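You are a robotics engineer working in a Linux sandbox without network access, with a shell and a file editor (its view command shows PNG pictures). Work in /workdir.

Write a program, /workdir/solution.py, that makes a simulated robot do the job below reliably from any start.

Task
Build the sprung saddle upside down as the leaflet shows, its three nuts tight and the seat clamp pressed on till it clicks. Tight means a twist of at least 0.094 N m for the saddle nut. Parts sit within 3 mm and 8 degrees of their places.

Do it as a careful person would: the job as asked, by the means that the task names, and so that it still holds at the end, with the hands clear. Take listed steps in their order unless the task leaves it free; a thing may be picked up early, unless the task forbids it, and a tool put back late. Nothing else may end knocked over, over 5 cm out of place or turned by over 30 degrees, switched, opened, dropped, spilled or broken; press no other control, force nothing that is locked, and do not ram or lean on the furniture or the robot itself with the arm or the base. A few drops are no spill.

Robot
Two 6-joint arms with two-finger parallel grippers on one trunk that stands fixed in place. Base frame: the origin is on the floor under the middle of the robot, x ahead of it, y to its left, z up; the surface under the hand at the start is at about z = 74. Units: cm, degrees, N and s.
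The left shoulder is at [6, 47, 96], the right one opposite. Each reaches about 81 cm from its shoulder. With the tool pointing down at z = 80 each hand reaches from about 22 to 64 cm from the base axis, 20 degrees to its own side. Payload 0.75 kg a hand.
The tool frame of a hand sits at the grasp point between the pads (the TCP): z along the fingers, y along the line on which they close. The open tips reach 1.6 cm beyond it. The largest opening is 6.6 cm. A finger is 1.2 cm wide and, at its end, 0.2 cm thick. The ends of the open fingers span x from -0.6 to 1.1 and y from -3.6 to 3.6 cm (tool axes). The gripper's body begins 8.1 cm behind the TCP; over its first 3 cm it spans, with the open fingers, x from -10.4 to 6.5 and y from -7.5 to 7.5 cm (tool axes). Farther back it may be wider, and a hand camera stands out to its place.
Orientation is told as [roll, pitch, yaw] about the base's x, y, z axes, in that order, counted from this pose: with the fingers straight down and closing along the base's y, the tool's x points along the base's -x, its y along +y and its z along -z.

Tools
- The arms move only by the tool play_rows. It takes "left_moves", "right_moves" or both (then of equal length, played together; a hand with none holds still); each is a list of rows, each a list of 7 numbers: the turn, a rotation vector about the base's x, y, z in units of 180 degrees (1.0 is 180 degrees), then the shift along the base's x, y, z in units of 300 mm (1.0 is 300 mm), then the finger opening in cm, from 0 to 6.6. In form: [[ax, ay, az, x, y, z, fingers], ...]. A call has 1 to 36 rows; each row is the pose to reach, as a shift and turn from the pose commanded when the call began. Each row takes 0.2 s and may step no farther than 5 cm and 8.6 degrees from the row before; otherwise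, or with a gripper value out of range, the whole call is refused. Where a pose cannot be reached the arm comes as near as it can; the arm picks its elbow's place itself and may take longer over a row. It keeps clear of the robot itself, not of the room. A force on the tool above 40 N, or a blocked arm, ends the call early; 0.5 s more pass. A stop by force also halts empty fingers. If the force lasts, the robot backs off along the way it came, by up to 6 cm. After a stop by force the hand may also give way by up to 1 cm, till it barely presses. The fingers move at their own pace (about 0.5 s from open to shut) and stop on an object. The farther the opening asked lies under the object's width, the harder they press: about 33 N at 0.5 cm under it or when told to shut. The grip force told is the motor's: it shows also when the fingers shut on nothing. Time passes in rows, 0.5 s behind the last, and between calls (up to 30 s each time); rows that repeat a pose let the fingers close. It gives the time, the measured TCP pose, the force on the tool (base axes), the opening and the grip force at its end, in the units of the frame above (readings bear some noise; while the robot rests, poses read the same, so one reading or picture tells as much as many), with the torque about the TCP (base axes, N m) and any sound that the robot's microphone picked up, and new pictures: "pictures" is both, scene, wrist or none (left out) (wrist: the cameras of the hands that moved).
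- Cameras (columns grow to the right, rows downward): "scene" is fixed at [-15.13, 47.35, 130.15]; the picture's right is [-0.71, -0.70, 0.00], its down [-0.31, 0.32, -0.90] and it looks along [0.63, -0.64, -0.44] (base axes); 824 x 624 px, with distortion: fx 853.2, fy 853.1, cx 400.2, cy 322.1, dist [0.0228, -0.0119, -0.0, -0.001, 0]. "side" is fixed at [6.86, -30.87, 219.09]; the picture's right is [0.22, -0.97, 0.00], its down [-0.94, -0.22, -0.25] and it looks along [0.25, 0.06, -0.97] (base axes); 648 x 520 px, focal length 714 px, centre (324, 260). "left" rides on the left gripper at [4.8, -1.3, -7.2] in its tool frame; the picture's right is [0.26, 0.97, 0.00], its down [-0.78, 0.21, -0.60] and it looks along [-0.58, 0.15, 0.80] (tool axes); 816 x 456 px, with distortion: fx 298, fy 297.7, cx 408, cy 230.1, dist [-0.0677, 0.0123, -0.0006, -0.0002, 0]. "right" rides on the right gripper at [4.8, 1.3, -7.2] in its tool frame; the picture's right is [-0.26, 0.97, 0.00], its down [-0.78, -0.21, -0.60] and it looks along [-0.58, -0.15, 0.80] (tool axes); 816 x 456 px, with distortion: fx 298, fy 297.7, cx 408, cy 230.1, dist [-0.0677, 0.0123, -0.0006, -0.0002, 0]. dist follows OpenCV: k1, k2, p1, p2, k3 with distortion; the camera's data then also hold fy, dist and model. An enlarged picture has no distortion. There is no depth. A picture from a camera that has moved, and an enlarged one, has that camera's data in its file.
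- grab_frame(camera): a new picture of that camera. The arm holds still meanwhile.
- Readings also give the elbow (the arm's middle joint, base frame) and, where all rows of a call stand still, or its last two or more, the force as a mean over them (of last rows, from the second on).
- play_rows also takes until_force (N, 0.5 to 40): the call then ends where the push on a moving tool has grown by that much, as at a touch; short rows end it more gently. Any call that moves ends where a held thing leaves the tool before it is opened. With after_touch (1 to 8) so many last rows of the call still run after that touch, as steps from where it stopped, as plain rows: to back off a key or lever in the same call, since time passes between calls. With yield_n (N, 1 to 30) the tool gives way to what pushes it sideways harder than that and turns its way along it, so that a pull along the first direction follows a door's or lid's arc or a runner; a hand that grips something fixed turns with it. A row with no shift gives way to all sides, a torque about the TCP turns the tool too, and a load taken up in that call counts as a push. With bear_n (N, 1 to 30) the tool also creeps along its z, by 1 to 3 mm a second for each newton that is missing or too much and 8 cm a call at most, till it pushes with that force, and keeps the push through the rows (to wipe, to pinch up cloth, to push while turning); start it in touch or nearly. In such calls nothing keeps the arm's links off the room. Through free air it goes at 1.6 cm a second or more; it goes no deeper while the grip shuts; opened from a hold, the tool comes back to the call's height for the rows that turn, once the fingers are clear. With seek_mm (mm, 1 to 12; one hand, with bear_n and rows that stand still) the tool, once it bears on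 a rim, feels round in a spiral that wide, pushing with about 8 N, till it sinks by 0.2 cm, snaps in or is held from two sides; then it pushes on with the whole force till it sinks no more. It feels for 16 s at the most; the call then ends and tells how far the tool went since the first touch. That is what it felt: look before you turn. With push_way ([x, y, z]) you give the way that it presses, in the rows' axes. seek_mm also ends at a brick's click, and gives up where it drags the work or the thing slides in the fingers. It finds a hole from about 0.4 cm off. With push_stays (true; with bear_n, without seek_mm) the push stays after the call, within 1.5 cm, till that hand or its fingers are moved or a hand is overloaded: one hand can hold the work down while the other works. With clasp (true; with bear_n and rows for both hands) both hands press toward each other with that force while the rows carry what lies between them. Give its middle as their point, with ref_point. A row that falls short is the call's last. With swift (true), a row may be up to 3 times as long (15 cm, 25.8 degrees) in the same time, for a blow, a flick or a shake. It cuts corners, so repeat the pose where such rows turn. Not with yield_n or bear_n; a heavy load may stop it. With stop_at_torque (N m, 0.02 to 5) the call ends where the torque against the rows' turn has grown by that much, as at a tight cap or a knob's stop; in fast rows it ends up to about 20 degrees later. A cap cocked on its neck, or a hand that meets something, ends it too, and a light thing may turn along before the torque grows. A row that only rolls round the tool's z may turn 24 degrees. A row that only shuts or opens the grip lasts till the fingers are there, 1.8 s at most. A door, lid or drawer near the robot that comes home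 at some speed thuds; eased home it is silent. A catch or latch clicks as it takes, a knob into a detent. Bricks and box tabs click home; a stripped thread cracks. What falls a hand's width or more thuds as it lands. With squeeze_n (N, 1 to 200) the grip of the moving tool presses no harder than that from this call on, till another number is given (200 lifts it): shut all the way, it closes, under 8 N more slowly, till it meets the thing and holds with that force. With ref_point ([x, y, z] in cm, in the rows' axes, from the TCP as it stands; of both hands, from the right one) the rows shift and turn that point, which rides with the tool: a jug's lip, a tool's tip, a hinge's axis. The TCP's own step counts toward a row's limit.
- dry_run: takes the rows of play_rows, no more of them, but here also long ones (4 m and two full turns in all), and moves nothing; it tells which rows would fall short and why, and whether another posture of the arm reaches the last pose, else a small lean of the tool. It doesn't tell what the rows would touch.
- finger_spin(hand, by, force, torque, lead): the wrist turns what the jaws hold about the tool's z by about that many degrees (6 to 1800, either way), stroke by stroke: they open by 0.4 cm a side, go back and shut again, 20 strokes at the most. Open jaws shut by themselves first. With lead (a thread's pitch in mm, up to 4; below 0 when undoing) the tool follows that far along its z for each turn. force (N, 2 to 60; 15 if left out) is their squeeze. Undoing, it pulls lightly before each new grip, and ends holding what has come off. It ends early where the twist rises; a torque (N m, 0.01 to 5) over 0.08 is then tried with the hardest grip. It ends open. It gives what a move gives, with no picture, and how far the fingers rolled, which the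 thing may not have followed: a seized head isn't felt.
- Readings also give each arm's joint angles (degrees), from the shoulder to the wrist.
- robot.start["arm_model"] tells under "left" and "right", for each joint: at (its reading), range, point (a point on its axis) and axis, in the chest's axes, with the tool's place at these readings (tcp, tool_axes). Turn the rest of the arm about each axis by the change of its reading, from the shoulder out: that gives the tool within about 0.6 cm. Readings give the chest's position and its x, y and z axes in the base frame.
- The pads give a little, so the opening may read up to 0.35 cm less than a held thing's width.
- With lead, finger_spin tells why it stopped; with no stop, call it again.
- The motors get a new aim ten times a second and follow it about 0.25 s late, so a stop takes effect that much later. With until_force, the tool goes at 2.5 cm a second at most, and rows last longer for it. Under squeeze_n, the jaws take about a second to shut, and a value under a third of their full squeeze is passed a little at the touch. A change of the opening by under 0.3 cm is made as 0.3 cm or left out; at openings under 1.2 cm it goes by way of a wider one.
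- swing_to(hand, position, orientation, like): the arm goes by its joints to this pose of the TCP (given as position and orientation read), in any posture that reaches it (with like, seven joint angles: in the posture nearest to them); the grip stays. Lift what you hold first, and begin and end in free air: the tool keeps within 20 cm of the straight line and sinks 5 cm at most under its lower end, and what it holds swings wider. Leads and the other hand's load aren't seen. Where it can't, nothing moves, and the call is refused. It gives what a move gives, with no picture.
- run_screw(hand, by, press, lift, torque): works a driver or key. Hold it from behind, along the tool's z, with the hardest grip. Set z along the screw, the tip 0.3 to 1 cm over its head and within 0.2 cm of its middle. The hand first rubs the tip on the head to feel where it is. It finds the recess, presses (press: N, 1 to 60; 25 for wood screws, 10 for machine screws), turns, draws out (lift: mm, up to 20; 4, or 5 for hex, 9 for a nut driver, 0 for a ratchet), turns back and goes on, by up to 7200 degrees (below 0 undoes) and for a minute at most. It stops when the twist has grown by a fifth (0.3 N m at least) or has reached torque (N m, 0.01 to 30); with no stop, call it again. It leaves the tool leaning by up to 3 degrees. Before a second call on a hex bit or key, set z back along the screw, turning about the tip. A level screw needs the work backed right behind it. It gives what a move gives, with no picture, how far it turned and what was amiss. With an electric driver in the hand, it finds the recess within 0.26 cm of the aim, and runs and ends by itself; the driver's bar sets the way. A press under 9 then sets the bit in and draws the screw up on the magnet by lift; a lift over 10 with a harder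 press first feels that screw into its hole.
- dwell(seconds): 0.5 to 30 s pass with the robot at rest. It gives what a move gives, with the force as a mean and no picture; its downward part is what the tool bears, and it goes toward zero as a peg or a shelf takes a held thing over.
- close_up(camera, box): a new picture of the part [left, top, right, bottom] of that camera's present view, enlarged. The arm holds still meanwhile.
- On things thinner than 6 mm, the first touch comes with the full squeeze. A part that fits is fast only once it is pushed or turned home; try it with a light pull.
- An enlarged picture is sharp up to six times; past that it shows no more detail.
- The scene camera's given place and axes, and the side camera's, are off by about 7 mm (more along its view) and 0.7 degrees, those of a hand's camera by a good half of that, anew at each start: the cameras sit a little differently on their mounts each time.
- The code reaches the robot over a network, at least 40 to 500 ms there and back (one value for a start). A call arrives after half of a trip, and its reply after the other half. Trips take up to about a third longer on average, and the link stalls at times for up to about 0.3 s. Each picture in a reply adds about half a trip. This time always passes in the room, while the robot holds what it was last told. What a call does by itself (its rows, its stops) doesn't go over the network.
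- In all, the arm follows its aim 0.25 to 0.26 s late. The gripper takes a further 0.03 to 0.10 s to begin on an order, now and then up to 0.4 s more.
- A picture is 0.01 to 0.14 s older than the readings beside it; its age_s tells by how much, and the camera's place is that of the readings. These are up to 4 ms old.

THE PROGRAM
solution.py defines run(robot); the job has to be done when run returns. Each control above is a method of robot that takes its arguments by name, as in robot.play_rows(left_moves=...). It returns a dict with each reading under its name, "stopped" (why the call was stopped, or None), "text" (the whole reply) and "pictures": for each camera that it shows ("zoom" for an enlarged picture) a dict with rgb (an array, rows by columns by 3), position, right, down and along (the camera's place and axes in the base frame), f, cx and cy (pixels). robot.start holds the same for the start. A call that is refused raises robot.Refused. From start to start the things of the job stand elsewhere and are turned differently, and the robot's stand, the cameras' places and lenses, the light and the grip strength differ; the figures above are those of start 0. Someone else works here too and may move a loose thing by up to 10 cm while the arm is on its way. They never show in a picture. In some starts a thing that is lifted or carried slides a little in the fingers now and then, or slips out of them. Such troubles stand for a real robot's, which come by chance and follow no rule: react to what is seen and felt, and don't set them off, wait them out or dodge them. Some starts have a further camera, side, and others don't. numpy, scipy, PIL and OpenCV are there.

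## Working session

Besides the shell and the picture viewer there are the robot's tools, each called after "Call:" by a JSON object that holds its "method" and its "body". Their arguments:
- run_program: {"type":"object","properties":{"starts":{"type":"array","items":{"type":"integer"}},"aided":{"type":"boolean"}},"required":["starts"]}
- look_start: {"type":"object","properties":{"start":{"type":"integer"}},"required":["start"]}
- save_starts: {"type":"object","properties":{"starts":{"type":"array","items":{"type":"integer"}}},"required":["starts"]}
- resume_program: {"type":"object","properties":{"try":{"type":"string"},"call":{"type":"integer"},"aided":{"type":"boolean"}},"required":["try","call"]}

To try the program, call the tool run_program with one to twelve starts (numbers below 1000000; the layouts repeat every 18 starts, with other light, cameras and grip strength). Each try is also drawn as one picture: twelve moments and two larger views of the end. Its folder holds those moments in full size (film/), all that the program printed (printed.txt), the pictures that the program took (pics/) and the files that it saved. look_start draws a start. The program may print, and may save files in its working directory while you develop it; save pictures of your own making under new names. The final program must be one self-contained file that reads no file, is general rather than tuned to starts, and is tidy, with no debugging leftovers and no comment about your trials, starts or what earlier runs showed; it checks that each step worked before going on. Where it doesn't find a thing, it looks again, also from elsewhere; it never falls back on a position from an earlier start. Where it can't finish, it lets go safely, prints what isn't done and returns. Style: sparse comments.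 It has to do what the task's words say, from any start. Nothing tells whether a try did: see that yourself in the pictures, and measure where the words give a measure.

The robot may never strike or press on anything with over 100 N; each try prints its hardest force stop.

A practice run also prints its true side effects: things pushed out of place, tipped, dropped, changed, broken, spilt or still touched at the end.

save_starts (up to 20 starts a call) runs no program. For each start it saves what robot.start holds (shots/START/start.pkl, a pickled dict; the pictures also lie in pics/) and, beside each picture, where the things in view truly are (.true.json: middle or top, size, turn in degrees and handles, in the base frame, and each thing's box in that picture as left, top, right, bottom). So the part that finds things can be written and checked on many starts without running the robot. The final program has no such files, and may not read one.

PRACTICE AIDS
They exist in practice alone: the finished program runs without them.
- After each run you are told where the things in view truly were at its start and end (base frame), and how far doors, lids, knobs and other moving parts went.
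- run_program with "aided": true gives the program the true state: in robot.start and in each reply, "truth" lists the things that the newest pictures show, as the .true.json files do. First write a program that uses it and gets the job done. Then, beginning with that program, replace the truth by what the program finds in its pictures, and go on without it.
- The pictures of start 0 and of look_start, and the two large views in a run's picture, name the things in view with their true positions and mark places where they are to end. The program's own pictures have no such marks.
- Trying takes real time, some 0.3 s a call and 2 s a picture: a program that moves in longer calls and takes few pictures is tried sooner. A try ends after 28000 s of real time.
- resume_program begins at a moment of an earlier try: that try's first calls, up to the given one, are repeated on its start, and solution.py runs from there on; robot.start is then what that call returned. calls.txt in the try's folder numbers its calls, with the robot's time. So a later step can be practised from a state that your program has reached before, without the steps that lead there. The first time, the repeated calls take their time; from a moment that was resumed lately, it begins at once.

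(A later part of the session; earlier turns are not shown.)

```bash
cd /workdir; cat src/c_models.py src/d_view.py
```

```text
# ---------------------------------------------------------------- models
# Everything is placed in the board's frame: its middle is the origin, heights count from the floor.

TABLE, BOARD_TOP, PLATE, TIP, WIDE = 74.0, 74.9, 78.5, 1.6, 6.6
DOWN = np.diag([-1.0, 1, -1])
STUDS = {"left": np.array([7.2, 6.8, 86.1]), "right": np.array([7.2, -4.8, 86.1]), "nose": np.array([-8.8, 1.0, 83.1])}
NUT_PEGS = [np.array([-10.5, y, 75.7]) for y in (18.0, 23.5, 29.0)]
WASHER_PEGS = [np.array([-3.5, y, 75.7]) for y in (23.5, 29.0)]


def finger(side):
    def corner(front, outer, z):
        back = TIP - z
        return np.array([0.87 + 0.204 * back if front else -0.12 - 0.338 * back,
                         side * (0.092 * back + outer * (0.146 + 0.336 * back)), z])

    shape = Shape(0.15).block([corner(front, outer, z) for front in (0, 1) for outer in (0, 1) for z in (TIP, -5)])
    shape.block(grid((-2.9, 2.75), (side * 0.6, side * 2.6), (-5, -8)))
    shape.line([corner(0, 0, -4), corner(0, 0, TIP)]).line([corner(1, 1, TIP), corner(1, 1, -3.8)])
    shape.line([corner(0, 0, TIP), corner(1, 0, TIP), corner(1, 1, TIP)], step=0.05)
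    return shape.rod((1.91, side * 0.6, -5.02), (1.91, side * 2.55, -5.02), 0.89, rims=(0, 0.3))


def fingers(opening, T=np.eye(4)):
    return [(shape, T @ pose((0, side * opening / 2, 0))) for side, shape in FINGERS.items()]


def gripper_body():
    shape = Shape(1.0)
    for spans in (((-3, 3), (-7.5, 7.5), (-7.2, -11)), ((-10.6, 0), (-2.6, 2.6), (-9.8, -16)),
                  ((2, 6.8), (-3, 3), (-6.3, -10)), ((-3.5, 3.5), (-3.5, 3.5), (-11, -23))):
        shape.block(grid(*spans))
    return shape


def hexagon(r):
    return r * np.array([[np.cos(a), np.sin(a), 0] for a in np.arange(6) * 60 * DEG])


def board():
    shape = Shape(0.3).block(grid((-15, 15), (-32.5, 32.5), (TABLE, BOARD_TOP)))
    for z, weight in ((BOARD_TOP, 1), (TABLE, 0.3)):
        shape.line([(x, y, z) for x, y in ((-15, -32.5), (15, -32.5), (15, 32.5), (-15, 32.5))], weight, True, 0.5)
    pegs = [(x, 1 + side * y, 76.83, 0.58) for x, y in ((11.5, 8.76), (1.41, 7.89), (-11.46, 2.72)) for side in (1, -1)]
    pegs += [(*peg, 0.55) for peg in NUT_PEGS] + [(*peg, 0.7) for peg in WASHER_PEGS]
    for x, y, z, r in pegs:
        shape.rod((x, y, BOARD_TOP), (x, y, z), r, rims=(1, 0.3))
    for x, y, z in ((9.7, -17.7, 78.5), (9.7, -29.3, 78.5), (-6.3, -23.5, 75.7)):
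        shape.rod((x, y, BOARD_TOP), (x, y, z), 0.8).rod((x, y, z), (x, y, z + 0.4), 0.37, rims=(0, 0.5), flank=0)
    return shape


def saddle():
    shape = Shape(0.2)
    rivets = [(10.73, 5.2), (10.85, -1.88), (9.51, 9.22), (9.81, -6.82), (7.39, 9.75), (8.03, -7.83), (3.49, 8.0),
              (4.3, -6.61), (-0.89, 4.43), (0.04, -3.22), (-5.76, 2.42), (-4.86, -0.64), (-9.52, 2.04), (-8.9, -0.1),
              (-11.25, 1.67), (-11.08, 0.24)]
    for x, y in rivets:
        shape.ring(np.array([x, y, 78.63]), Z, 0.26)
    for top in STUDS.values():
        shape.rod((*top[:2], PLATE), top - 0.1 * Z, 0.4, rims=(0.3, 0), flank=0.5).ring(top, Z, 0.31)
    for a, b in (((-6.6, 1), (4, 1)), ((-1, 2.58), (4, 4.42)), ((-1, -0.58), (4, -2.42)), ((10, 3.8), (10, -1.8))):
        for side in (0.3, -0.3):
            shape.line(np.c_[[a, b], [PLATE, PLATE]] + side * np.cross(Z, unit([*np.subtract(b, a), 0])), 0.3, step=0.4)
    half = np.array([(11.43, 0), (11.34, 2.72), (11.04, 5.5), (10.52, 7.45), (9.77, 8.8), (8.37, 9.5), (6.71, 9.42),
                     (4.82, 8.84), (2.89, 7.65), (0.88, 6.08), (-1.06, 4.45), (-2.77, 3.25), (-4.67, 2.52),
                     (-6.79, 2.03), (-9.16, 1.84), (-10.97, 1.62), (-12.04, 1.15), (-12.58, 0)])
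    knots = np.vstack([half, half[-2::-1] * [1, -1]]) + [0.22, 1.0]
    way = np.r_[0, np.cumsum(norm(np.diff(knots, axis=0), axis=1) ** 0.5)]
    rim, at = CubicSpline(way, knots, bc_type="periodic"), np.linspace(0, way[-1], 160, endpoint=False)

    def loop(out, z):
        return np.c_[rim(at) + out * unit(rim(at, 1))[:, ::-1] * [1, -1], np.full(len(at), z)]

    shape.line(loop(0, 79.28), closed=True, step=0.4).line(loop(0.29, 79.28), 0.5, closed=True, step=0.4)
    loops = np.array([loop(0.08, PLATE), loop(0.08, 79.25), loop(0.24, 79.25), loop(0.5, 76.5)])
    for i in range(0, len(at), 5):
        shape.block(loops[:, [i, (i + 5) % len(at)]].reshape(-1, 3))
    for outline in (((11.2, 6), (8.2, 9.3), (5.2, 8.5), (-2.3, 3)), ((-2, 2.3), (-12, 1.5))):
        shape.block([(x, 1 + side * y, z) for x, y in outline for side in (1, -1) for z in (75.5, PLATE)])
    return shape


def leaflet():
    face = np.array([[-9.65, -21, TABLE], [-9.65, 21, TABLE], [3.75, 21, 100.5], [3.75, -21, 100.5]])
    shape = Shape(0.8).line(face, closed=True)
    for low, high in itertools.pairwise(np.linspace(0, 1, 14)):
        front = np.vstack([face[:2] + u * (face[:1:-1] - face[:2]) for u in (low, high)])
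        shape.block(np.vstack([front, front * [0, 1, 1] + 9.65 * X]))
    return shape


def rail_frame():
    shape = Shape(0.2).box((-0.58, -4.8, 0.08), (0.58, 4.8, 0.42), (0.5, 1, 0))
    for eye in FRAME_EYES:
        shape.rod(eye, eye + 0.5 * Z, 1.17, 0.48)
    rail = np.array([(0, 3.44, 0.26), (-1.3, 2.88, 0.3), (-2.6, 2.42, 0.29), (-4, 2.22, 0.29), (-10.7, 2.2, 0.29),
                     (-11.8, 2.15, -0.23), (-13, 1.93, -1.12), (-14.1, 1.45, -2.14), (-15.1, 0.91, -2.46)])
    for side in (1, -1):
        for a, b in itertools.pairwise(rail * [1, side, 1]):
            shape.rod(a, b, 0.32, rims=(0, 0))
        for x in (-6.17, -8.61):
            shape.rod((x - 0.09, side * 2.2, 0.29), (x + 0.09, side * 2.2, 0.29), 0.52, rims=(0.5, 0.5))
    return shape


def seat_clamp():
    shape = Shape(0.15).box((-0.98, -2.97, -0.77), (0.98, 2.97, -0.24)).rod(-0.24 * Z, 1.75 * Z, 1.45)
    shape.ring(1.75 * Z, Z, 1.11)
    for side in (1, -1):
        jaw = [(-0.98, side * y, z) for y, z in ((2.98, -0.77), (2.98, -1.72), (2.77, -1.72), (2.63, -1.43), (2.63, -0.77))]
        shape.prism(jaw, 1.96 * X, (1, 1, 0.5))
        shape.prism(hexagon(0.66)[:, [1, 2, 0]] + [0, side * 3.11, -0.97], side * 0.33 * Y, (0.5, 0.5, 0.5))
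    return shape


def coil_spring():
    shape = Shape(0.15).rod(-2.2 * Z, 2.2 * Z, 1.77, rims=(0, 0), flank=0.5)
    for side in (1, -1):
        shape.rod(side * 2.28 * Z, side * 2.5 * Z, 1.69, rims=(0.4, 1), flank=0).ring(side * 2.5 * Z, Z, 0.49, 1.5)
    return shape


def hex_nut():
    shape = Shape(0.08).prism(hexagon(0.755) - 0.32 * Z, 0.64 * Z, (1, 1, 0.5))
    return shape.ring(0.32 * Z, Z, 0.42).ring(-0.32 * Z, Z, 0.42)


def disc(r, height, hole, step):
    return Shape(step).rod(-height / 2 * Z, height / 2 * Z, r, hole, flank=height > 0.5)


FINGERS = {side: finger(side) for side in (1, -1)}
FRAME_EYES = np.array([(0, 5.8, 0), (0, -5.8, 0), (-16, 0, -2.8)])
BODY, BOARD, SADDLE, LEAFLET = gripper_body(), board(), saddle(), leaflet()


class Kind:
    """A kind of part. It is gripped across its y, with a point of the pads (so far behind their ends) at its spot.

    sides: how many ways round it can be gripped; rests: its pitch when it lies on a floor;
    release: how far over its seat it is let go; sink: how far the fingers go on past the planned grip.
    """

    def __init__(self, name, shape, count, width, spot, behind, sides, rests, release, squeeze=15, sink=0.0):
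        self.name, self.shape, self.count, self.width = name, shape, count, width
        self.release, self.squeeze, self.sink = release, squeeze, sink
        self.spot, self.pad = np.array(spot, float), np.array([0.38, 0, TIP - behind])
        self.round, self.gap = sides > 6, min(width + 1.2, WIDE)
        self.turns = np.array([spin(Z, a) @ spin(Y, b) for a in np.arange(sides) * 360 / sides
                               for b in (0, 180)[:1 + (sides > 2)]])
        self.corners = np.vstack(shape.hulls)
        self.middle = (self.corners.min(0) + self.corners.max(0)) / 2
        self.radius = norm(self.corners - self.middle, axis=1).max()
        self.sides, self.rests = sides, rests
        self.leans = [22] if rests == [0] else []
        self.grips = np.array([self.grip(lean) for lean in (0, 12, 25, 35, 45, 65, 90, -12, -25, -35, -45, -65)])

    def grip(self, lean):
        """The hand's pose in the part's frame. Flat parts are taken with the lower corner of the fingers' ends."""
        flat = self.pad[2] == TIP
        along = flat * 0.3 * np.clip(lean / 25, -1, 1)
        raised = self.spot + flat * (0.5 - abs(along)) * abs(np.sin(lean * DEG)) * Z
        return pose(raised) @ spin(Y, lean) @ pose(R=DOWN) @ pose(along * X - self.pad)

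    def laid(self, T, floor):
        return shifted(T, (floor - carry(T, self.corners)[:, 2].min()) * Z)

    def postures(self, step, rests=None):
        """The ways that it can lie on a floor at height 0, with its middle over the origin."""
        for rest in rests or self.rests:
            period = 360 / self.sides if rest == 0 else 180 if self.round and rest == 90 else 360
            for yaw in np.arange(0, period, 60 if rest in self.leans else step):
                yield self.laid(spin(Z, yaw) @ spin(Y, rest) @ pose(-self.middle), 0)


CUSHION = Kind("cushion", disc(2, 0.8, 0.5, 0.2), 2, 4.0, (0, 0, -0.2), 0, 24, [0], 0.5, squeeze=13)
SPRING = Kind("spring", coil_spring(), 2, 3.54, (0, 0, 1.2), 0.4, 24, [0, 90], 0.25, squeeze=20)
SPACER = Kind("spacer", disc(1, 3, 0.45, 0.12), 1, 2.0, (0, 0, 0.6), 0.4, 24, [0, 90], 0.25, squeeze=25)
WASHER = Kind("washer", disc(0.97, 0.2, 0.46, 0.1), 2, 1.94, (0, 0, -0.03), 0, 24, [0], 0.6, squeeze=25, sink=0.35)
NUT = Kind("nut", hex_nut(), 3, 1.31, (0, 0, -0.2), 0, 6, [0], -0.1, squeeze=25, sink=0.15)
FRAME = Kind("rail frame", rail_frame(), 1, 5.04, (-7.4, 0, 0.29), 0.6, 1, [10], 0.25, squeeze=30)
CLAMP = Kind("seat clamp", seat_clamp(), 1, 2.9, (0, 0, 0.65), 0.4, 2, [0, 90, 73], 0.1, squeeze=30)
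FRAME.grips = np.array([pose((x, 0, 0.29)) @ spin(Z, yaw) @ pose(-FRAME.spot) @ FRAME.grip(lean)
                        for x in (-7.4, -4.8) for yaw in (0, 180) for lean in (0, 15, -15, 30, -30)])
KINDS = FRAME, CUSHION, SPRING, SPACER, WASHER, NUT, CLAMP
ROBOT = Shape(1.0).block(grid((-20, 17), (-70, 70), (TABLE, 83.5)))
ANY_PART = Shape(1.0).block(grid((-25, 45), (-70, 70), (TABLE, 80)))
ANY_LEAFLET = Shape(1.0).block(grid((22, 45), (-40, 45), (TABLE, 102)))
ANY_WAY = np.array([spin(Z, yaw) for yaw in range(0, 360, 15)])


class Seat:
    """A part's place on the saddle. Its holes meet their studs when it is `drop` over that place."""

    def __init__(self, name, kind, place, holes, drop):
        self.name, self.kind, self.T, self.drop = name, kind, pose(place), drop
        self.holes = carry(self.T, holes)
        self.turns = ANY_WAY if kind is NUT else kind.turns


def on_stud(kind, stud, z):
    top, under = STUDS[stud], kind.corners[:, 2].min()
    return Seat(f"{kind.name} on the {stud} stud", kind, (*top[:2], z), [under * Z], top[2] - z - under)


# A nut slips over the plain end of its stud, and is screwed down from there.
NUT_TRAVEL, PITCH, TIGHT = 0.72, 0.125, 0.094
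FRAME_SEAT = Seat("rail frame", FRAME, (7.2, 1, 84.3), FRAME_EYES, 1.8)
SEATS = [
    *(on_stud(kind, stud, z) for kind, z in ((CUSHION, 78.9), (SPRING, 81.8)) for stud in ("right", "left")),
    on_stud(SPACER, "nose", 80.0),
    FRAME_SEAT,
    *(on_stud(WASHER, stud, 84.9) for stud in ("right", "left")),
    *(on_stud(NUT, stud, STUDS[stud][2] - 0.06) for stud in ("left", "right", "nose")),
    Seat("seat clamp", CLAMP, (-0.19, 1, 85.68), [(0, 2.7, -1.72), (0, -2.7, -1.72)], 0.7),
]


# ---------------------------------------------------------------- pictures

class View:
    """A picture with its camera's pose T and the things (shape, pose) that may hide others."""

    def __init__(self, picture):
        self.rgb = picture["rgb"]
        u, _, v = np.linalg.svd(np.column_stack([picture["right"], picture["down"], picture["along"]]))
        self.T = pose(picture["position"], u @ v)
        self.f = np.array([picture["f"], picture.get("fy", picture["f"])])
        self.centre = np.array([picture["cx"], picture["cy"]])
        self.dist = np.zeros(5) if picture.get("dist") is None else np.asarray(picture["dist"], float)
        self.size = np.array(self.rgb.shape[1::-1])
        self.tone = np.sqrt(cv2.GaussianBlur(self.rgb.astype(np.float32), (0, 0), 0.7) + 8) * 20
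        self.fingers, self.screens = [], []

    @property
    def eye(self):
        return self.T[:3, 3]

    def lens(self, x):
        k1, k2, p1, p2 = self.dist[:4]
        a, b = x[..., 0], x[..., 1]
        r = np.minimum(a * a + b * b, 4.0)
        gain = 1 + r * (k1 + r * k2)
        bent = np.stack([a * gain + 2 * p1 * a * b + p2 * (r + 2 * a * a),
                         b * gain + 2 * p2 * a * b + p1 * (r + 2 * b * b)], -1)
        return bent * self.f + self.centre

    def pixel(self, points):
        p = (points - self.eye) @ self.T[:3, :3]
        return self.lens(p[..., :2] / np.maximum(p[..., 2:], 1e-3))

    def ray(self, pixels):
        x = (pixels - self.centre) / self.f
        for _ in range(12):
            x = x + (pixels - self.lens(x)) / self.f
        return np.concatenate([x, np.ones_like(x[..., :1])], -1) @ self.T[:3, :3].T

    def at_height(self, pixels, z):
        ray = self.ray(np.asarray(pixels, float))
        return self.eye + ray * (z - self.eye[2]) / np.minimum(ray[..., 2:], -1e-3)

    def inside(self, pixels, margin=3):
        return ((pixels > margin) & (pixels < self.size - 1 - margin)).all(-1)

    def sees(self, points, grow=0.05):
        seen = self.inside(self.pixel(points))
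        for shape, T in self.screens:
            back = inv(T)
            seen[seen] = ~shape.hides(carry(back, points[seen]), carry(back, self.eye), grow)
        return seen

    def box_round(self, point, size):
        """The part of the picture that shows about so many centimetres round the point."""
        half = self.size / self.size[1] * np.clip(self.f[0] * size / norm(point - self.eye), self.size[1] / 6, self.size[1] - 2) / 2
        middle = np.clip(self.pixel(point), half, self.size - half)
        return [int(v) for v in (*(middle - half), *(middle + half))]

    def cover(self, things):
        """Mask of the pixels that the things take up."""
        mask = np.zeros(self.size[::-1], np.uint8)
        for shape, T in things:
            for hull in shape.hulls:
                points = carry(T, hull)
                points = np.vstack(np.linspace(points, points.mean(0), 8)) if len(hull) < 9 else points
                points = points[(points - self.eye) @ self.T[:3, 2] > 0.3]
                if len(points):
                    cv2.fillConvexPoly(mask, cv2.convexHull(self.pixel(points).clip(-3000, 3000).astype(np.int32)), 1)
        return cv2.dilate(mask, np.ones((3, 3))) > 0

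    def slopes(self):
        """The strength of the edge at each pixel, and twice its direction."""
        gx, gy = (cv2.Sobel(self.tone, cv2.CV_32F, *order, scale=1 / 8) for order in ((1, 0), (0, 1)))
        a, b = (gx * gx - gy * gy).sum(2), 2 * (gx * gy).sum(2)
        return np.hypot(a, b) ** 0.5, np.arctan2(b, a)

    def busy(self, points, known):
        """How much edge shows round each point, apart from that of known things, and how much picture."""
        free = (~self.cover(self.screens)).astype(np.float32)
        for pixel in self.pixel(self.outline(known, whole=True)[0]).clip(-99, 999).astype(int):
            cv2.circle(free, pixel.tolist(), 2, 0, -1)
        at = self.pixel(points)
        weight = self.inside(at) / norm(points - self.eye, axis=1) ** 4
        columns, rows = at.clip(0, self.size - 1).astype(int).T
        layers = clearness(self.slopes()[0] / 2) ** 2 * free, free
        return np.array([weight * cv2.GaussianBlur(layer, (0, 0), 5)[rows, columns] for layer in layers])

    def outline(self, things, whole=False):
        """The edge samples of things that face the camera and, unless whole, show: points, tangents, weights."""
        rows = []
        for shape, T in things:
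            e = shape.edges(carry(inv(T), self.eye))
            rows.append(np.c_[carry(T, e[:, :3]), e[:, 3:6] @ T[:3, :3].T, e[:, 6]])
        rows = np.vstack(rows)
        rows = rows if whole else rows[self.sees(rows[:, :3])]
        for shape, T in things:
            back = inv(T)
            rows = rows[~shape.hides(carry(back, rows[:, :3]), carry(back, self.eye))]
        return rows[:, :3], rows[:, 3:6], rows[:, 6]

    def normals(self, points, tangents):
        at = self.pixel(points)
        along = unit(self.pixel(points + 0.01 * tangents) - at)
        return at, np.stack([-along[..., 1], along[..., 0]], -1)

    def probe(self, at, normal, reach):
        """Offsets and strengths of the three clearest edges that cross each normal."""
        steps = np.arange(-reach - 2, reach + 3)
        along = normal[:, ::-1] * [1, -1]
        strips = []
        for side in (-1.2, 0, 1.2):
            grid = ((at + side * along)[:, None] + steps[:, None] * normal[:, None]).astype(np.float32)
            strips.append(cv2.remap(self.tone, grid[..., 0], grid[..., 1], cv2.INTER_LINEAR,
                                    borderMode=cv2.BORDER_REPLICATE))
        mean = sum(strips) / 3
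        slope = norm(mean[:, 2:] - mean[:, :-2], axis=2) / 2
        skew = norm(strips[2] - strips[0], axis=2)[:, 2:-2] / 2.4
        before, mid, after = slope[:, :-2], slope[:, 1:-1], slope[:, 2:]
        strength = np.where((mid > before) & (mid >= after), np.maximum(mid - 1.5 * skew, 0), 0)
        offset = steps[2:-2] + np.clip(0.5 * (before - after) / np.minimum(before - 2 * mid + after, -1e-6), -0.5, 0.5)
        best = np.argsort(-strength, axis=1)[:, :3]
        return np.take_along_axis(offset, best, 1), np.take_along_axis(strength, best, 1)


def clearness(strength):
    return strength ** 2 / (strength ** 2 + 6.0 ** 2)


class Fit:
    """Moves things together until their edges lie on those of the pictures.

    sights are pairs of a view and things, prior is the information on the twist about the pivot,
    and reaches are the search widths in pixels.
    """

    def __init__(self, sights, pivot, prior, reaches=(12, 6, 3, 3), start=None):
        self.twist = np.zeros(6) if start is None else np.array(start, float)
        self.pivot, self.prior, self.score, self.count = pivot, prior, 0.0, 0
        self.info = np.zeros((6, 6))
        for reach in reaches:
            rows = [self.measure(view, things, reach) for view, things in sights]
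            J, offset, strength, weight = (np.concatenate(a) for a in zip(*rows))
            self.count = len(J)
            if self.count < 8:
                self.score = 0.0
                return
            step = np.zeros(6)
            for width in np.geomspace(reach * 0.6, max(reach * 0.2, 0.6), 5):
                miss = offset - (J @ step)[:, None]
                vote = clearness(strength) / (1 + (miss / width) ** 2) ** 2
                pick = vote.argmax(1)[:, None]
                target, w = (np.take_along_axis(a, pick, 1)[:, 0] for a in (offset, vote))
                w = w * weight / (4 * width ** 2)
                self.info = (J.T * w) @ J
                step = np.linalg.solve(self.info + prior, (J.T * w) @ target - prior @ self.twist)
            self.twist = twist_between(np.eye(4), nudged(self.move, step, pivot + self.twist[3:]), pivot)
            miss = offset - (J @ step)[:, None]
            self.score = np.average((clearness(strength) * np.exp(-(miss / 1.5) ** 2)).max(1), weights=weight)

    @property
    def move(self):
        return nudged(np.eye(4), self.twist, self.pivot)

    @property
    def learned(self):
        return self.prior - self.prior @ np.linalg.solve(self.prior + self.info, self.prior)

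    def measure(self, view, things, reach):
        move = self.move
        points, tangents, weight = view.outline([(shape, move @ T) for shape, T in things])
        if not len(points):
            return np.zeros((0, 6)), np.zeros((0, 3)), np.zeros((0, 3)), weight
        at, normal = view.normals(points, tangents)
        pull = np.stack([((view.pixel(points + 0.01 * axis) - at) * normal).sum(1) / 0.01 for axis in (X, Y, Z)], 1)
        J = np.c_[np.cross(points - self.pivot - self.twist[3:], pull), pull]
        return (J, *view.probe(at, normal, reach), weight)


def score_of(entry):
    return entry[0]


def best(fits):
    return max(fits, key=lambda fit: fit.score)


class Scan:
    """The picture's edges sorted by direction, for trying an outline at many places."""

    def __init__(self, view, slop):
        self.view = view
        (strength, double), covered = view.slopes(), view.cover(view.screens)
        clear = clearness(strength) * ~covered
        layers = np.array([cv2.dilate(clear * np.maximum(np.cos(double - k * np.pi / 4), 0) ** 2, round_brush(slop))
                           for k in range(8)], np.float32)
        layers = np.array([cv2.GaussianBlur(layer, (0, 0), slop / 2) for layer in layers - 0.7 * layers.mean(0)])
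        self.layers = np.pad((layers - 0.1) * ~covered, ((0, 0), (1, 1), (1, 1)))

    def scores(self, things, shifts, samples=60, whole=True):
        """How well the things' outline matches after each of the shifts; what cannot be seen counts as 0."""
        points, tangents, weight = self.view.outline(things, whole)
        if not len(points):
            return np.zeros(len(shifts))
        pick = np.searchsorted(np.cumsum(weight), (np.arange(samples) + 0.5) / samples * weight.sum())
        _, normal = self.view.normals(points[pick], tangents[pick])
        layer = np.round(np.arctan2(normal[:, 1], normal[:, 0]) * 8 / np.pi).astype(int) % 8
        at = (self.view.pixel(points[pick] + shifts[:, None]) + 1.5).clip(0, self.view.size + 1).astype(int)
        return self.layers[layer, at[..., 1], at[..., 0]].mean(1)


def round_brush(r):
    return cv2.getStructuringElement(cv2.MORPH_ELLIPSE, (2 * r + 1,) * 2)
```

```bash
cd /workdir; cat src/e_arm.py
```

```text
# ---------------------------------------------------------------- arms

UPPER, FORE, HAND, BEND = 30.58, 30.0, 19.98, 78.77 * DEG
LOW, HIGH = np.radians([[-175, -104, 14, -175, -105, -175], [175, 70, 178, 175, 126, 175]])
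GIVE = np.radians([0, 0.17, 0.1, 0.4, 0.3, 0])  # per N m
TOOL_AXES = np.array([[0, 0, 1.0], [0, 1, 0], [-1, 0, 0]])


def about(k, a):
    R = np.zeros(np.shape(a) + (3, 3))
    i, j = (k + 1) % 3, (k + 2) % 3
    R[..., k, k] = 1
    R[..., i, i] = R[..., j, j] = np.cos(a)
    R[..., j, i], R[..., i, j] = np.sin(a), -np.sin(a)
    return R


def links(q):
    q = np.moveaxis(q, -1, 0)
    upper, fore = (about(2, q[0]) @ about(1, a) for a in (q[1] - BEND, q[1] + q[2] - np.pi / 2))
    return upper, fore, fore @ about(0, q[3]) @ about(1, q[4]) @ about(0, q[5])


def forward(q):
    upper, fore, wrist = links(q)
    T = np.tile(np.eye(4), q.shape[:-1] + (1, 1))
    T[..., :3, :3] = wrist @ TOOL_AXES
    T[..., :3, 3] = UPPER * upper[..., 0] + FORE * fore[..., 0] + HAND * wrist[..., 0]
    return T


def inverse(T):
    """Joint angles for tool poses in the shoulder's frame; the arm is straight where they are too far."""
    x, y, z = np.moveaxis(T[..., :3, 3] - HAND * T[..., :3, 2], -1, 0)
    heading, rise, d = np.arctan2(y, x), np.arctan2(z, np.hypot(x, y)), np.sqrt(x * x + y * y + z * z)
    upper = rise + np.arccos(np.clip((UPPER ** 2 + d * d - FORE ** 2) / (2 * UPPER * d), -1, 1))
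    fore = rise - np.arccos(np.clip((FORE ** 2 + d * d - UPPER ** 2) / (2 * FORE * d), -1, 1))
    M = about(1, fore) @ about(2, -heading) @ T[..., :3, :3] @ TOOL_AXES.T
    return np.stack([heading, BEND - upper, np.pi / 2 - fore - BEND + upper, np.arctan2(M[..., 1, 0], -M[..., 2, 0]),
                     np.arccos(np.clip(M[..., 0, 0], -1, 1)), np.arctan2(M[..., 0, 1], M[..., 0, 2])], -1)


def sag_and_friction(q):
    """How far the joints hang below their aim, and how far they trail it."""
    upper, fore, wrist = links(q)
    pitch = about(2, q[0])[:, 1]
    axes = np.array([Z, pitch, pitch, fore[:, 0], fore @ about(0, q[3])[:, 1], Z])
    moments = 0.84 * wrist[:, 0] + np.outer([0, 1, 1, 0, 0, 0], 4.15 * fore[:, 0]) + np.outer([0, 1, 0, 0, 0, 0], 6.74 * upper[:, 0])
    load = (np.cross(moments, -Z) * axes).sum(1)
    return load * GIVE, (abs(load) * [0, 0.075, 0.06, 0, 0, 0] + [0.16, 0.65, 0.2, 0.14, 0.22, 0.21]) * DEG


class Arm:
    """One arm, with a model of where its hand truly is. Pictures of the board keep that model right."""

    SLACK = np.radians([0.03, 0.04, 0.05, 0.1, 0.1, 0.1]) ** 2

    def __init__(self, robot, side):
        self.robot, self.side, self.sign = robot, side, 1 if side == "left" else -1
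        start, s = robot.start, self.sign
        self.shoulder = pose(start["chest position"], np.transpose(start["chest axes"])) @ pose((6, 47 * s, -0.02))
        self.drawn_mount = pose((4.83, -1.28 * s, -7.23), turn(turn_vector(np.column_stack(
            [(0.256 * s, 0.9667, 0), (-0.7756, 0.2056 * s, -0.5968), (-0.577, 0.1527 * s, 0.8024)]))))
        self.mount, self.base, self.flange = self.drawn_mount, self.shoulder, np.eye(4)
        self.offset, self.slack = np.zeros(6), np.zeros(6)
        spread = np.r_[np.radians([0.8, 0.8, 0.8, 3.5, 3.5, 3.5]), np.sqrt(self.SLACK),
                       np.radians([0.4, 0.4, 1]), [1, 1, 0.6], np.radians([0.4] * 3), [0.15] * 3]
        self.doubt = np.diag(spread ** 2)
        self.trim = np.zeros((2, 6))
        self.held, self.grip, self.asked, self.aim = None, None, WIDE, None
        self.read(start)

    # -- where the hand is

    def hand(self, q=None, change=np.zeros(24)):
        joints = (self.q if q is None else q) + self.offset + self.slack + change[:6] + change[6:12]
        base, flange = (nudged(np.eye(4), twist, 0 * Z) for twist in (change[12:18], change[18:]))
        return self.base @ base @ forward(joints) @ self.flange @ flange

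    def joints(self, T):
        return inverse(inv(self.base) @ T @ inv(self.flange)) - self.offset - self.slack

    def read(self, reply):
        told = {key[len(self.side) + 1:]: value for key, value in reply.items() if key.startswith(self.side + "_")}
        q = np.radians(told["joint angles"])[[0, 1, 3, 4, 5, 6]] * np.where([1, 0, 0, 1, 0, 1], -self.sign, 1)
        T = pose(told["position"], Rotation.from_euler("xyz", told["orientation"], degrees=True).as_matrix() @ DOWN)
        J = rates(lambda d: self.shoulder @ forward(q + d), 6, T[:3, 3])
        weight = stiffness(1, 0.13)
        miss = twist_between(self.shoulder @ forward(q), T, T[:3, 3])
        self.q = q + np.linalg.solve(J.T @ weight @ J + np.eye(6) / DEG ** 2, J.T @ weight @ miss)
        self.opening, self.reply = told["opening"], reply

    def view(self, box=None):
        """A new picture, placed by the model."""
        if box is None:
            view = View(self.robot.grab_frame(camera=self.side)["pictures"][self.side])
        else:
            view = View(self.robot.close_up(camera=self.side, box=box)["pictures"]["zoom"])
        self.q = inverse(inv(self.shoulder) @ view.T @ inv(self.drawn_mount))
        self.place(view)
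        return view

    def place(self, view):
        hand = self.hand()
        view.T, view.fingers = hand @ self.mount, fingers(self.opening, hand)
        view.screens = view.fingers
        if self.held:
            self.held.T = hand @ self.grip

    def has(self, kind):
        return -0.5 < self.opening - kind.width < 0.3

    def twist(self):
        """The twist with which the hand turns something clockwise."""
        return -forward(self.q)[:3, 2] @ self.reply[self.side + "_wrist_torque"]

    def sensitivity(self, pivot):
        """How the model's errors show as a twist about the pivot, and how well that twist is known."""
        H = rates(lambda change: self.hand(change=change), 24, pivot)
        return H, np.linalg.inv(H @ self.doubt @ H.T + np.linalg.inv(stiffness(0.04, 0.01)))

    def correct(self, fit, own=np.eye(4)):
        """Takes over a fit of things that show elsewhere than expected, apart from a move of their own."""
        H, prior = self.sensitivity(fit.pivot)
        gain, hand = self.doubt @ H.T, own @ inv(fit.move) @ self.hand()
        self.doubt = self.doubt - gain @ fit.learned @ gain.T
        for _ in range(3):
            change = gain @ prior @ twist_between(self.hand(), hand, fit.pivot)
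            self.offset, self.slack = self.offset + change[:6], self.slack + change[6:12]
            self.base = self.base @ nudged(np.eye(4), change[12:18], 0 * Z)
            self.flange = self.flange @ nudged(np.eye(4), change[18:], 0 * Z)

    def loosen(self, degrees, cm):
        """Allows for the board standing that far from where it was taken to be."""
        self.doubt = self.doubt + np.diag(np.r_[np.zeros(14), degrees * DEG, cm, cm, np.zeros(7)] ** 2)

    def forget(self, travel):
        keep = np.ones(24)
        keep[6:12] = np.exp(-travel / (30 * DEG))
        self.slack = self.slack * keep[6]
        self.doubt = self.doubt * np.outer(keep, keep)
        self.doubt[6:12, 6:12] += np.diag(self.SLACK) * (1 - keep[6] ** 2)

    def find_mount(self):
        """Finds the camera's true seat on the hand from the edges of the fingers."""
        sights = []
        for opening in (1.5, WIDE):
            self.set_fingers(opening)
            view = self.view()
            view.T, view.screens = self.drawn_mount, []
            view.tone = np.log(cv2.GaussianBlur(view.rgb.astype(np.float32), (0, 0), 0.7) + 12) * 90
            sights.append((view, fingers(self.opening)))
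        starts = np.c_[np.zeros((7, 3)), 0.35 * np.vstack([0 * Z, np.eye(3), -np.eye(3)])]
        fit = best(Fit(sights, self.drawn_mount[:3, 3], stiffness(0.4, 0.3), (24, 14, 8, 5, 3, 3), start) for start in starts)
        self.mount = inv(fit.move) @ self.drawn_mount
        return fit.score

    # -- moving

    def lead(self, q, way):
        """The aim under which the joints come to q when they run that way (0: at rest)."""
        sag, friction = sag_and_friction(q)
        return q - sag + way * friction + self.trim[0] * (1 - way) / 2 + self.trim[1] * (1 + way) / 2

    def rebase(self):
        """Makes the commanded pose a known one. Needs a little room round the hand."""
        self.trim[:] = 0
        self.aim = self.lead(self.q, 0)
        T = self.shoulder @ forward(self.aim)
        angles = Rotation.from_matrix(T[:3, :3] @ DOWN).as_euler("xyz", degrees=True)
        self.read(self.robot.swing_to(hand=self.side, position=T[:3, 3].tolist(), orientation=angles.tolist()))

    def rows(self, aims):
        origin, *poses = self.shoulder @ forward(np.vstack([self.aim, *aims]))
        rows = [[*turn_vector(T[:3, :3] @ origin[:3, :3].T) / np.pi, *(T - origin)[:3, 3] / 30, self.asked] for T in poses]
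        return {self.side + "_moves": np.array(rows).tolist()}

    def clears_robot(self, hand):
        aims = [*np.linspace(self.aim, self.joints(shifted(hand, 8 * Z)), 5)[1:], self.joints(hand)]
        text = self.robot.dry_run(**self.rows(aims))["text"]
        return not ("robot's body" in text and f"{len(aims)} (" in text)

    def play(self, aims, opening=None, **options):
        self.asked = self.asked if opening is None else opening
        for first in range(0, len(aims), 36):
            part, before = aims[first:first + 36], self.q
            self.read(self.robot.play_rows(**self.rows(part), **options))
            self.aim = self.lead(self.q, 0) if self.reply["stopped"] else part[-1]
            self.forget(norm((self.q - before) * [1, 1, 1, 1, 1, 0.3]))
            if self.reply["stopped"]:
                raise Stopped(f"the {self.side} arm {self.reply['stopped']}")

    def follow(self, path, speed=17.0, learn=True, opening=None):
        """Runs along a path of joint angles, leading each joint by its friction, and comes to rest."""
        path = np.vstack([self.q, path])
        path = np.vstack([np.linspace(a, b, 4, endpoint=False) for a, b in itertools.pairwise(path)] + [path[-1]])
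        poses = forward(path)
        effort = [max(norm((b - a)[:3, 3]) / (speed / 5), norm((b - a)[:3, :3]) / 2 ** 0.5 / (min(speed, 7) * DEG))
                  for a, b in itertools.pairwise(poses)]
        done = np.r_[0, np.cumsum(effort)]
        at = np.linspace(0, done[-1], int(done[-1]) + 2)
        path = np.stack([np.interp(at, done, column) for column in path.T], 1)
        steps = np.diff(path, axis=0)
        ways = np.where(abs(steps) * len(steps) > 0.04 * DEG, np.sign(steps), 0)
        aims = [self.lead(path[0], 0.8 * ways[0])] + [self.lead(q, way) for q, way in zip(path[1:], ways)]
        self.play(paced([self.aim] + aims + [aims[-1], self.lead(path[-1], 0)]), opening)
        if learn:
            miss = np.clip(path[-1] - self.q, -0.5 * DEG, 0.5 * DEG)
            self.trim = np.clip(self.trim + 0.3 * miss * [ways[-1] < 0, ways[-1] > 0], -0.45 * DEG, 0.45 * DEG)

    def line_to(self, T, steps):
        start = self.hand()
        twist = twist_between(start, T, start[:3, 3])
        path = self.joints(np.array([nudged(start, u * twist, start[:3, 3]) for u in np.linspace(0, 1, steps + 1)[1:]]))
        path = np.unwrap(np.vstack([self.q, path]), axis=0)[1:]
        if (path < LOW + 2 * DEG).any() or (path > HIGH - 2 * DEG).any():
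            raise Trouble(f"the {self.side} arm cannot reach")
        return path

    def glide(self, T, speed=4.0, **options):
        """Moves the hand along a straight line."""
        self.follow(self.line_to(T, 6), speed, **options)

    def bent(self, path, point, by):
        """The path with the light wrist joints bent so that a point of the hand passes by so much to the side."""
        path = path.copy()
        for q, shift in zip(path, by):
            J = rates(lambda d: self.hand(q + np.r_[0 * Z, d, 0]), 2, carry(self.hand(q), point))[3:5]
            q[3:5] += np.linalg.solve(J.T @ J + np.eye(2), J.T @ shift[:2])
        return path

    def wriggle(self, T, point, radius):
        """Goes slowly to a pose while the wrist circles, so that a hole finds its stud."""
        u = np.linspace(0, 1, 25)[1:, None]
        circles = radius * np.clip(np.minimum(u, 1 - u) * 6, 0, 1) * np.c_[np.cos(7 * np.pi * u), np.sin(7 * np.pi * u)]
        self.follow(self.bent(self.line_to(T, len(u)), point, circles), 5 * radius, learn=False)

    def screw(self, degrees, centre, rest=0, **options):
        """Rolls the hand round a place between the fingers."""
        path = self.q + np.outer(np.linspace(0, degrees * DEG, int(degrees / 7.5) + 2), np.eye(6)[5])
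        point = carry(inv(self.hand()), centre)
        path = self.bent(path, point, centre - carry(self.hand(path), [point])[:, 0])
        steps = np.diff(path, axis=0)
        aims = [self.lead(q, way) for q, way in zip(path[1:], np.sign(steps) * (abs(steps) > 0.01 * DEG))]
        self.play(paced([self.aim] + aims + aims[-1:] * rest), **options)

    def trim_wrist(self, points, targets):
        """Brings points of the hand over their targets with the light wrist joints alone."""
        now = carry(self.hand(), points)
        J = np.vstack([rates(lambda d: self.hand(self.q + np.r_[0 * Z, d]), 3, point)[3:5] for point in now])
        step = np.linalg.solve(J.T @ J + 9 * np.eye(3), J.T @ (targets - now)[:, :2].ravel())
        self.follow(self.q + np.r_[0 * Z, step], 4)

    def set_fingers(self, opening, **options):
        self.play([self.aim] * 2, opening, **options)

    def roll(self, degrees, step=23, rest=0):
        end = self.aim + np.r_[np.zeros(5), degrees * DEG]
        self.play([*np.linspace(self.aim, end, int(abs(degrees) / step) + 2)[1:]] + [end] * rest)

    def press(self, newtons):
        """Pushes straight down: each joint is aimed as far ahead as it gives under that force."""
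        lever = rates(lambda d: forward(self.q + d), 6, forward(self.q)[:3, 3])[5] / 100
        aim = self.lead(self.q, -np.sign(lever) * (abs(lever) > 0.03)) - GIVE * lever * newtons
        self.play([*np.linspace(self.aim, aim, 5)[1:], aim, aim])


def paced(aims):
    """The aims after the first, with more between those that lie too far apart for one row."""
    rows = []
    for a, b in itertools.pairwise(aims):
        change = forward(b) - forward(a)
        n = int(max(norm(change[:3, 3]) / 4.7, norm(change[:3, :3]) / 2 ** 0.5 / (8.2 * DEG))) + 1
        rows += list(np.linspace(a, b, n + 1)[1:])
    return rows
```

```bash
cd /workdir; cat src/f_site.py
```

```text
# ---------------------------------------------------------------- the work place

class Part:
    def __init__(self, kind, T):
        self.kind, self.T, self.fitted = kind, T, False

    @property
    def thing(self):
        return self.kind.shape, self.T

    @property
    def place(self):
        return carry(self.T, self.kind.middle)

    @property
    def skin(self):
        return carry(self.T, self.kind.shape.skin(0.6))


class Relief:
    """Height of everything over the table, widened by several margins."""

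    CELL, CORNER, SIZE = 0.2, np.array([-60, -85]), np.array([600, 850])

    def __init__(self, things):
        self.maps = {0: np.full(self.SIZE, TABLE, np.float32)}
        for hull in sorted((carry(T, hull) for shape, T in things for hull in shape.hulls), key=lambda h: h[:, 2].max()):
            cv2.fillConvexPoly(self.maps[0], cv2.convexHull(self.cells(hull)[:, ::-1].copy()), float(hull[:, 2].max()))

    def cells(self, points):
        return ((points[..., :2] - self.CORNER) / self.CELL + 0.5).clip(0, self.SIZE - 1).astype(np.int32)

    def height(self, points, margin=0):
        if margin not in self.maps:
            self.maps[margin] = cv2.dilate(self.maps[0], round_brush(round(margin / self.CELL)))
        cells = self.cells(points)
        return self.maps[margin][cells[..., 0], cells[..., 1]]

    def room(self, points, margin):
        """The least height of a set of points over what is near them."""
        return (points[..., 2] - self.height(points, margin)).min(-1)

    def admits(self, part):
        skin = part.skin
        return np.mean(skin[:, 2] < self.height(skin) - 0.5) < 0.2


def floor_under(points):
    x, y = points[..., 0], points[..., 1]
    pan = abs(y - 1) < np.interp(x, (-12, -5, -1, 4, 8, 11), (1, 2.3, 4.2, 8, 9, 6), left=-1, right=-1)
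    pegs = np.array(NUT_PEGS + WASHER_PEGS)
    peg = (norm(points[..., None, :2] - pegs[:, :2], axis=-1) < 0.6).any(-1)
    return np.select([pan, peg, (abs(x) < 15) & (abs(y) < 32.5)], [PLATE, pegs[0, 2], BOARD_TOP], TABLE)


def at_rest(part, degrees=6, cm=0.3):
    """The pose of rest on a level floor that the part is that close to, or else its own."""
    T = part.T
    for rest in part.kind.rests if part.kind is not FRAME else ():
        heading = T[:2, 2 if rest else 0]
        guess = pose(T[:3, 3]) @ spin(Z, np.arctan2(heading[1], heading[0]) / DEG) @ spin(Y, rest)
        off = min(angle(guess[:3, 2], side * T[:3, 2]) for side in (1, -1))
        guess = part.kind.laid(guess, floor_under(part.place))
        if off < degrees and abs(guess[2, 3] - T[2, 3]) < cm:
            return guess
    return T


def best_places(scans, shape, postures, shifts, samples):
    """For each posture, the score and the pose where the shape matches the pictures best."""
    found = []
    for T in postures:
        scores = sum(scan.scores([(shape, T)], shifts, samples) for scan in scans) / len(scans) ** 0.5
        found.append((scores.max(), shifted(T, shifts[scores.argmax()])))
    return sorted(found, key=lambda entry: -entry[0])


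class Chart:
    """A plan of the places where the pictures show edges that nothing known accounts for."""

    CELL = 0.4

    def __init__(self, views, known, low, high, in_pan):
        xs, ys = (np.arange(a, b, self.CELL) for a, b in zip(low, high))
        self.spots, self.scans = grid(xs, ys, [0]), {view: Scan(view, 3) for view in views}
        self.spots[:, 2] = floor_under(self.spots)
        edges, free = sum(view.busy(self.spots + 0.6 * Z, known) for view in views)
        self.busy = (edges / (free + 1e-8)).reshape(len(xs), len(ys))
        self.wanted = (self.spots[:, 2] == PLATE) == in_pan
        self.tiles = np.floor(self.spots[:, :2] / 4.8) @ [100, 1]

    def views_of(self, place):
        around = place + grid((-1.5, 0, 1.5), (-1.5, 0, 1.5), [0.5])
        worth = {view: view.sees(around).mean() / norm(view.eye - place) ** 2 for view in self.scans}
        ranked = sorted(worth, key=lambda view: -worth[view])
        return [view for view in ranked[:4] if worth[view] >= 0.3 * worth[ranked[0]]]

    def filling(self, shape, T):
        """For each spot, how busy the plan is under the shape when it is shifted there."""
        cells = np.round(carry(T, shape.skin(0.3))[:, :2] / self.CELL).astype(int)
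        foot = np.zeros(2 * abs(cells).max(0) + 1)
        foot[tuple((cells + abs(cells).max(0)).T)] = 1
        return self.wanted * cv2.filter2D(np.minimum(self.busy / 0.14, 1), -1, foot / foot.sum()).ravel()

    def under(self, part):
        return Relief([part.thing]).height(self.spots, 0.4).reshape(self.busy.shape) > TABLE

    def likely(self, kind):
        """Parts of the kind where they would match the pictures, the best first."""
        postures = list(kind.postures(min(50 / kind.radius, 20), kind.rests + kind.leans))
        fillings, found, near = np.array([self.filling(kind.shape, T) for T in postures]), [], {}
        for T, fitting in zip(postures, fillings > max(0.4, 0.8 * fillings.max())):
            for tile in np.unique(self.tiles[fitting]):
                spots = self.spots[fitting & (self.tiles == tile)]
                middle = spots.mean(0)
                if tile not in near:
                    near[tile] = [self.scans[view] for view in self.views_of(middle)]
                found += best_places(near[tile], kind.shape, [shifted(T, middle)], spots - middle, 40)
        return [Part(kind, T) for _, T in sorted(found, key=lambda entry: -entry[0])]


class Site:
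    """What is known about the board, the saddle, the leaflet and the parts."""

    def __init__(self):
        self.saddle, self.robot, self.leaflet = np.eye(4), None, None
        self.parts, self.mistaken = [], []

    @property
    def nest(self):
        return [(BOARD, np.eye(4)), (SADDLE, self.saddle)]

    def things(self, without=()):
        return [part.thing for part in self.parts if part not in without]

    def missing(self, kind):
        return kind.count - sum(part.kind is kind for part in self.parts)

    def lose(self, part):
        self.parts.remove(part)
        self.mistaken.append((part.kind, part.place))

    def relief(self, *without, unseen=False):
        """With unseen, it allows for parts that have not been found."""
        if self.robot is None:
            return Relief([])
        leaflet = (ANY_LEAFLET, np.eye(4)) if self.leaflet is None else (LEAFLET, self.leaflet)
        return Relief(self.nest + [(ROBOT, self.robot), leaflet] + [(ANY_PART, np.eye(4))] * unseen + self.things(without))

    def look(self, arm, part=None, margin=0):
        """A picture, and an enlarged one round a part. They correct the arm's model and the saddle's place."""
        views = [arm.view()]
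        self.register(arm, views[0])
        if part:
            views.append(arm.view(views[0].box_round(part.place, 2 * part.kind.radius + margin)))
        self.track_saddle(arm, views)
        return views

    def fit_board(self, arm, view):
        arm.place(view)
        view.screens = view.fingers + self.things() + self.nest[1:]
        pivot = carry(view.T, 20 * Z)
        prior = arm.sensitivity(pivot)[1]
        spread = (np.sqrt(np.diag(np.linalg.inv(prior))) * view.f[0] / [1, 1, 1, 20, 20, 20]).max()
        reaches = np.geomspace(np.clip(4 * spread, 6, 16), 3, 4).round().astype(int)
        return Fit([(view, self.nest[:1])], pivot, prior, reaches)

    def register(self, arm, view):
        fit, before = self.fit_board(arm, view), (arm.base, arm.doubt)
        if fit.score < 0.45 and fit.count > 80:
            steps = np.linspace(-2.4, 2.4, 33)
            shifts = grid(steps, steps, [0])
            scores = Scan(view, 3).scores(self.nest[:1], shifts, 200, whole=False) - 0.03 * norm(shifts, axis=1)
            arm.base = shifted(arm.base, -shifts[scores.argmax()])
            arm.loosen(1.5, 1.5)
            wide = self.fit_board(arm, view)
            if wide.score > max(fit.score + 0.15, 0.5):
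                fit = wide
            else:
                arm.base, arm.doubt = before
        if fit.score > 0.33 and fit.count > 30:
            arm.correct(fit)
        arm.place(view)
        return fit

    def track_saddle(self, arm, views):
        """The saddle has some play in its nest."""
        for view in views:
            view.screens = view.fingers + self.things()
        sights, pivot = [(view, self.nest[1:]) for view in views], carry(self.saddle, PLATE * Z)
        spread = np.linalg.inv(arm.sensitivity(pivot)[1])
        play = np.diag([0, 0, 0.5 * DEG, 0.1, 0.1, 0]) ** 2
        fit = Fit(sights, pivot, np.linalg.inv(spread + play), (8, 5, 3, 3))
        if fit.score < 0.42 and fit.count > 120:
            steps = np.arange(-1.4, 1.5, 0.15)
            found = best_places([Scan(views[0], 3)], SADDLE, [spin(Z, yaw) for yaw in range(-7, 8)], grid(steps, steps, [0]), 200)
            wide = Fit(sights, pivot, np.linalg.inv(spread + 64 * play), (10, 6, 4, 3), twist_between(self.saddle, found[0][1], pivot))
            fit, play = (wide, 64 * play) if wide.score > fit.score + 0.08 else (fit, play)
        if fit.score > 0.33 and fit.count > 60:
            own = nudged(np.eye(4), play @ fit.prior @ fit.twist, pivot)
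            arm.correct(fit, own)
            self.saddle = own @ self.saddle
            for part in self.parts:
                part.T = own @ part.T if part.fitted else part.T
        for view in views:
            arm.place(view)
        return fit

    def find_board(self, arm, view):
        """Searches the arm's picture for the saddle, and counts the arm's place from the board from then on."""
        middle = view.at_height(view.centre, TABLE) * [1, 1, 0]
        found = best_places([Scan(view, 4)], SADDLE, [pose(middle) @ spin(Z, yaw) for yaw in range(-32, 33, 4)],
                            grid(np.arange(-22, 22, 0.6), np.arange(-30, 30, 0.6), [0]), 120)
        base, doubt, fits = arm.base, arm.doubt, []
        arm.loosen(8, 8)
        for _, T in found[:4]:
            arm.base = inv(T) @ base
            arm.place(view)
            pivot = carry(view.T, 20 * Z)
            fits.append((Fit([(view, self.nest)], pivot, arm.sensitivity(pivot)[1], (20, 16, 12, 8, 6, 4, 3, 3)), arm.base))
        fit, arm.base = max(fits, key=lambda entry: entry[0].score)
        if fit.score < 0.45 or fit.count < 300:
            arm.base, arm.doubt = base, doubt
            return False
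        arm.correct(fit)
        arm.place(view)
        self.robot = arm.base @ inv(arm.shoulder)
        return True

    def refit(self, part, views, turn_sd, shift_sd, reaches=(12, 7, 4, 3), axes=np.eye(3)):
        """Moves a part that is about where it is believed to be onto its edges, and tells how well it matches."""
        for view in views:
            view.screens = view.fingers + self.things([part]) + self.nest[1:]
        fit = Fit([(view, [part.thing]) for view in views], part.place, stiffness(turn_sd, shift_sd, axes), reaches)
        part.T = fit.move @ part.T
        return fit.score * min(fit.count / 25, 1)

    def find_leaflet(self, views):
        for view in views:
            view.screens = view.fingers + self.nest[1:]
        scans, found = [Scan(view, 5) for view in views], []
        for y in (-15, 0, 15):
            postures = [pose((30, y, 0)) @ spin(Z, yaw) for yaw in range(-24, 25, 4)]
            found += best_places(scans, LEAFLET, postures, grid(np.arange(-8, 12, 0.8), np.arange(-8, 8, 0.8), [0]), 100)[:3]
        prior = stiffness((0.1, 0.1, 3), (1, 1, 0.05))
        fit, T = max(((Fit([(view, [(LEAFLET, T)]) for view in views], carry(T, 80 * Z), prior), T) for _, T in found),
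                     key=lambda entry: entry[0].score)
        if fit.score > 0.4:
            self.leaflet = fit.move @ T

    def find_parts(self, views, low, high):
        """Searches the pictures for the missing parts between two corners: first round the saddle, then in it."""
        scored = self.scored = []
        for in_pan in (False, True)[:1 + bool(self.mistaken)]:
            if not any(map(self.missing, KINDS)):
                break
            for view in views:
                view.screens = view.fingers + self.things() + self.nest[1:] * (not in_pan)
                view.screens += [] if self.leaflet is None else [(LEAFLET, self.leaflet)]
            chart = Chart(views, self.nest, low, high, in_pan)
            for kind in filter(self.missing, KINDS):
                scored += self.measure_likely(chart, kind)
                for part in self.take_on(scored, 0.7):
                    chart.busy[chart.under(part)] = 0
        self.take_on(scored, 0.42)

    def measure_likely(self, chart, kind):
        tried, scored = [], []
        for part in filter(self.relief().admits, chart.likely(kind)):
            if sum(norm(part.place - place) < kind.radius for place in tried) < 2 + 2 * (kind.sides <= 2):
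                tried.append(part.place)
                near = chart.views_of(part.place)
                self.refit(part, near, 8, 0.5, (8, 6, 4))
                doubt = 0.08 * sum(kind is k and norm(part.place - place) < 1 for k, place in self.mistaken)
                score = self.refit(part, near, 5, 0.2, (4, 3))
                scored.append((score + 0.3 * chart.busy[chart.under(part)].mean() - doubt, part))
            if len(tried) > 6 + 3 * self.missing(kind):
                break
        return scored

    def take_on(self, scored, least):
        new = []
        for score, part in sorted(scored, key=lambda entry: -entry[0]):
            if score > least and self.missing(part.kind) and self.relief().admits(part):
                if all(norm(part.place - other.place) > 1 for other in self.parts):
                    self.parts.append(part)
                    new.append(part)
        return new
```

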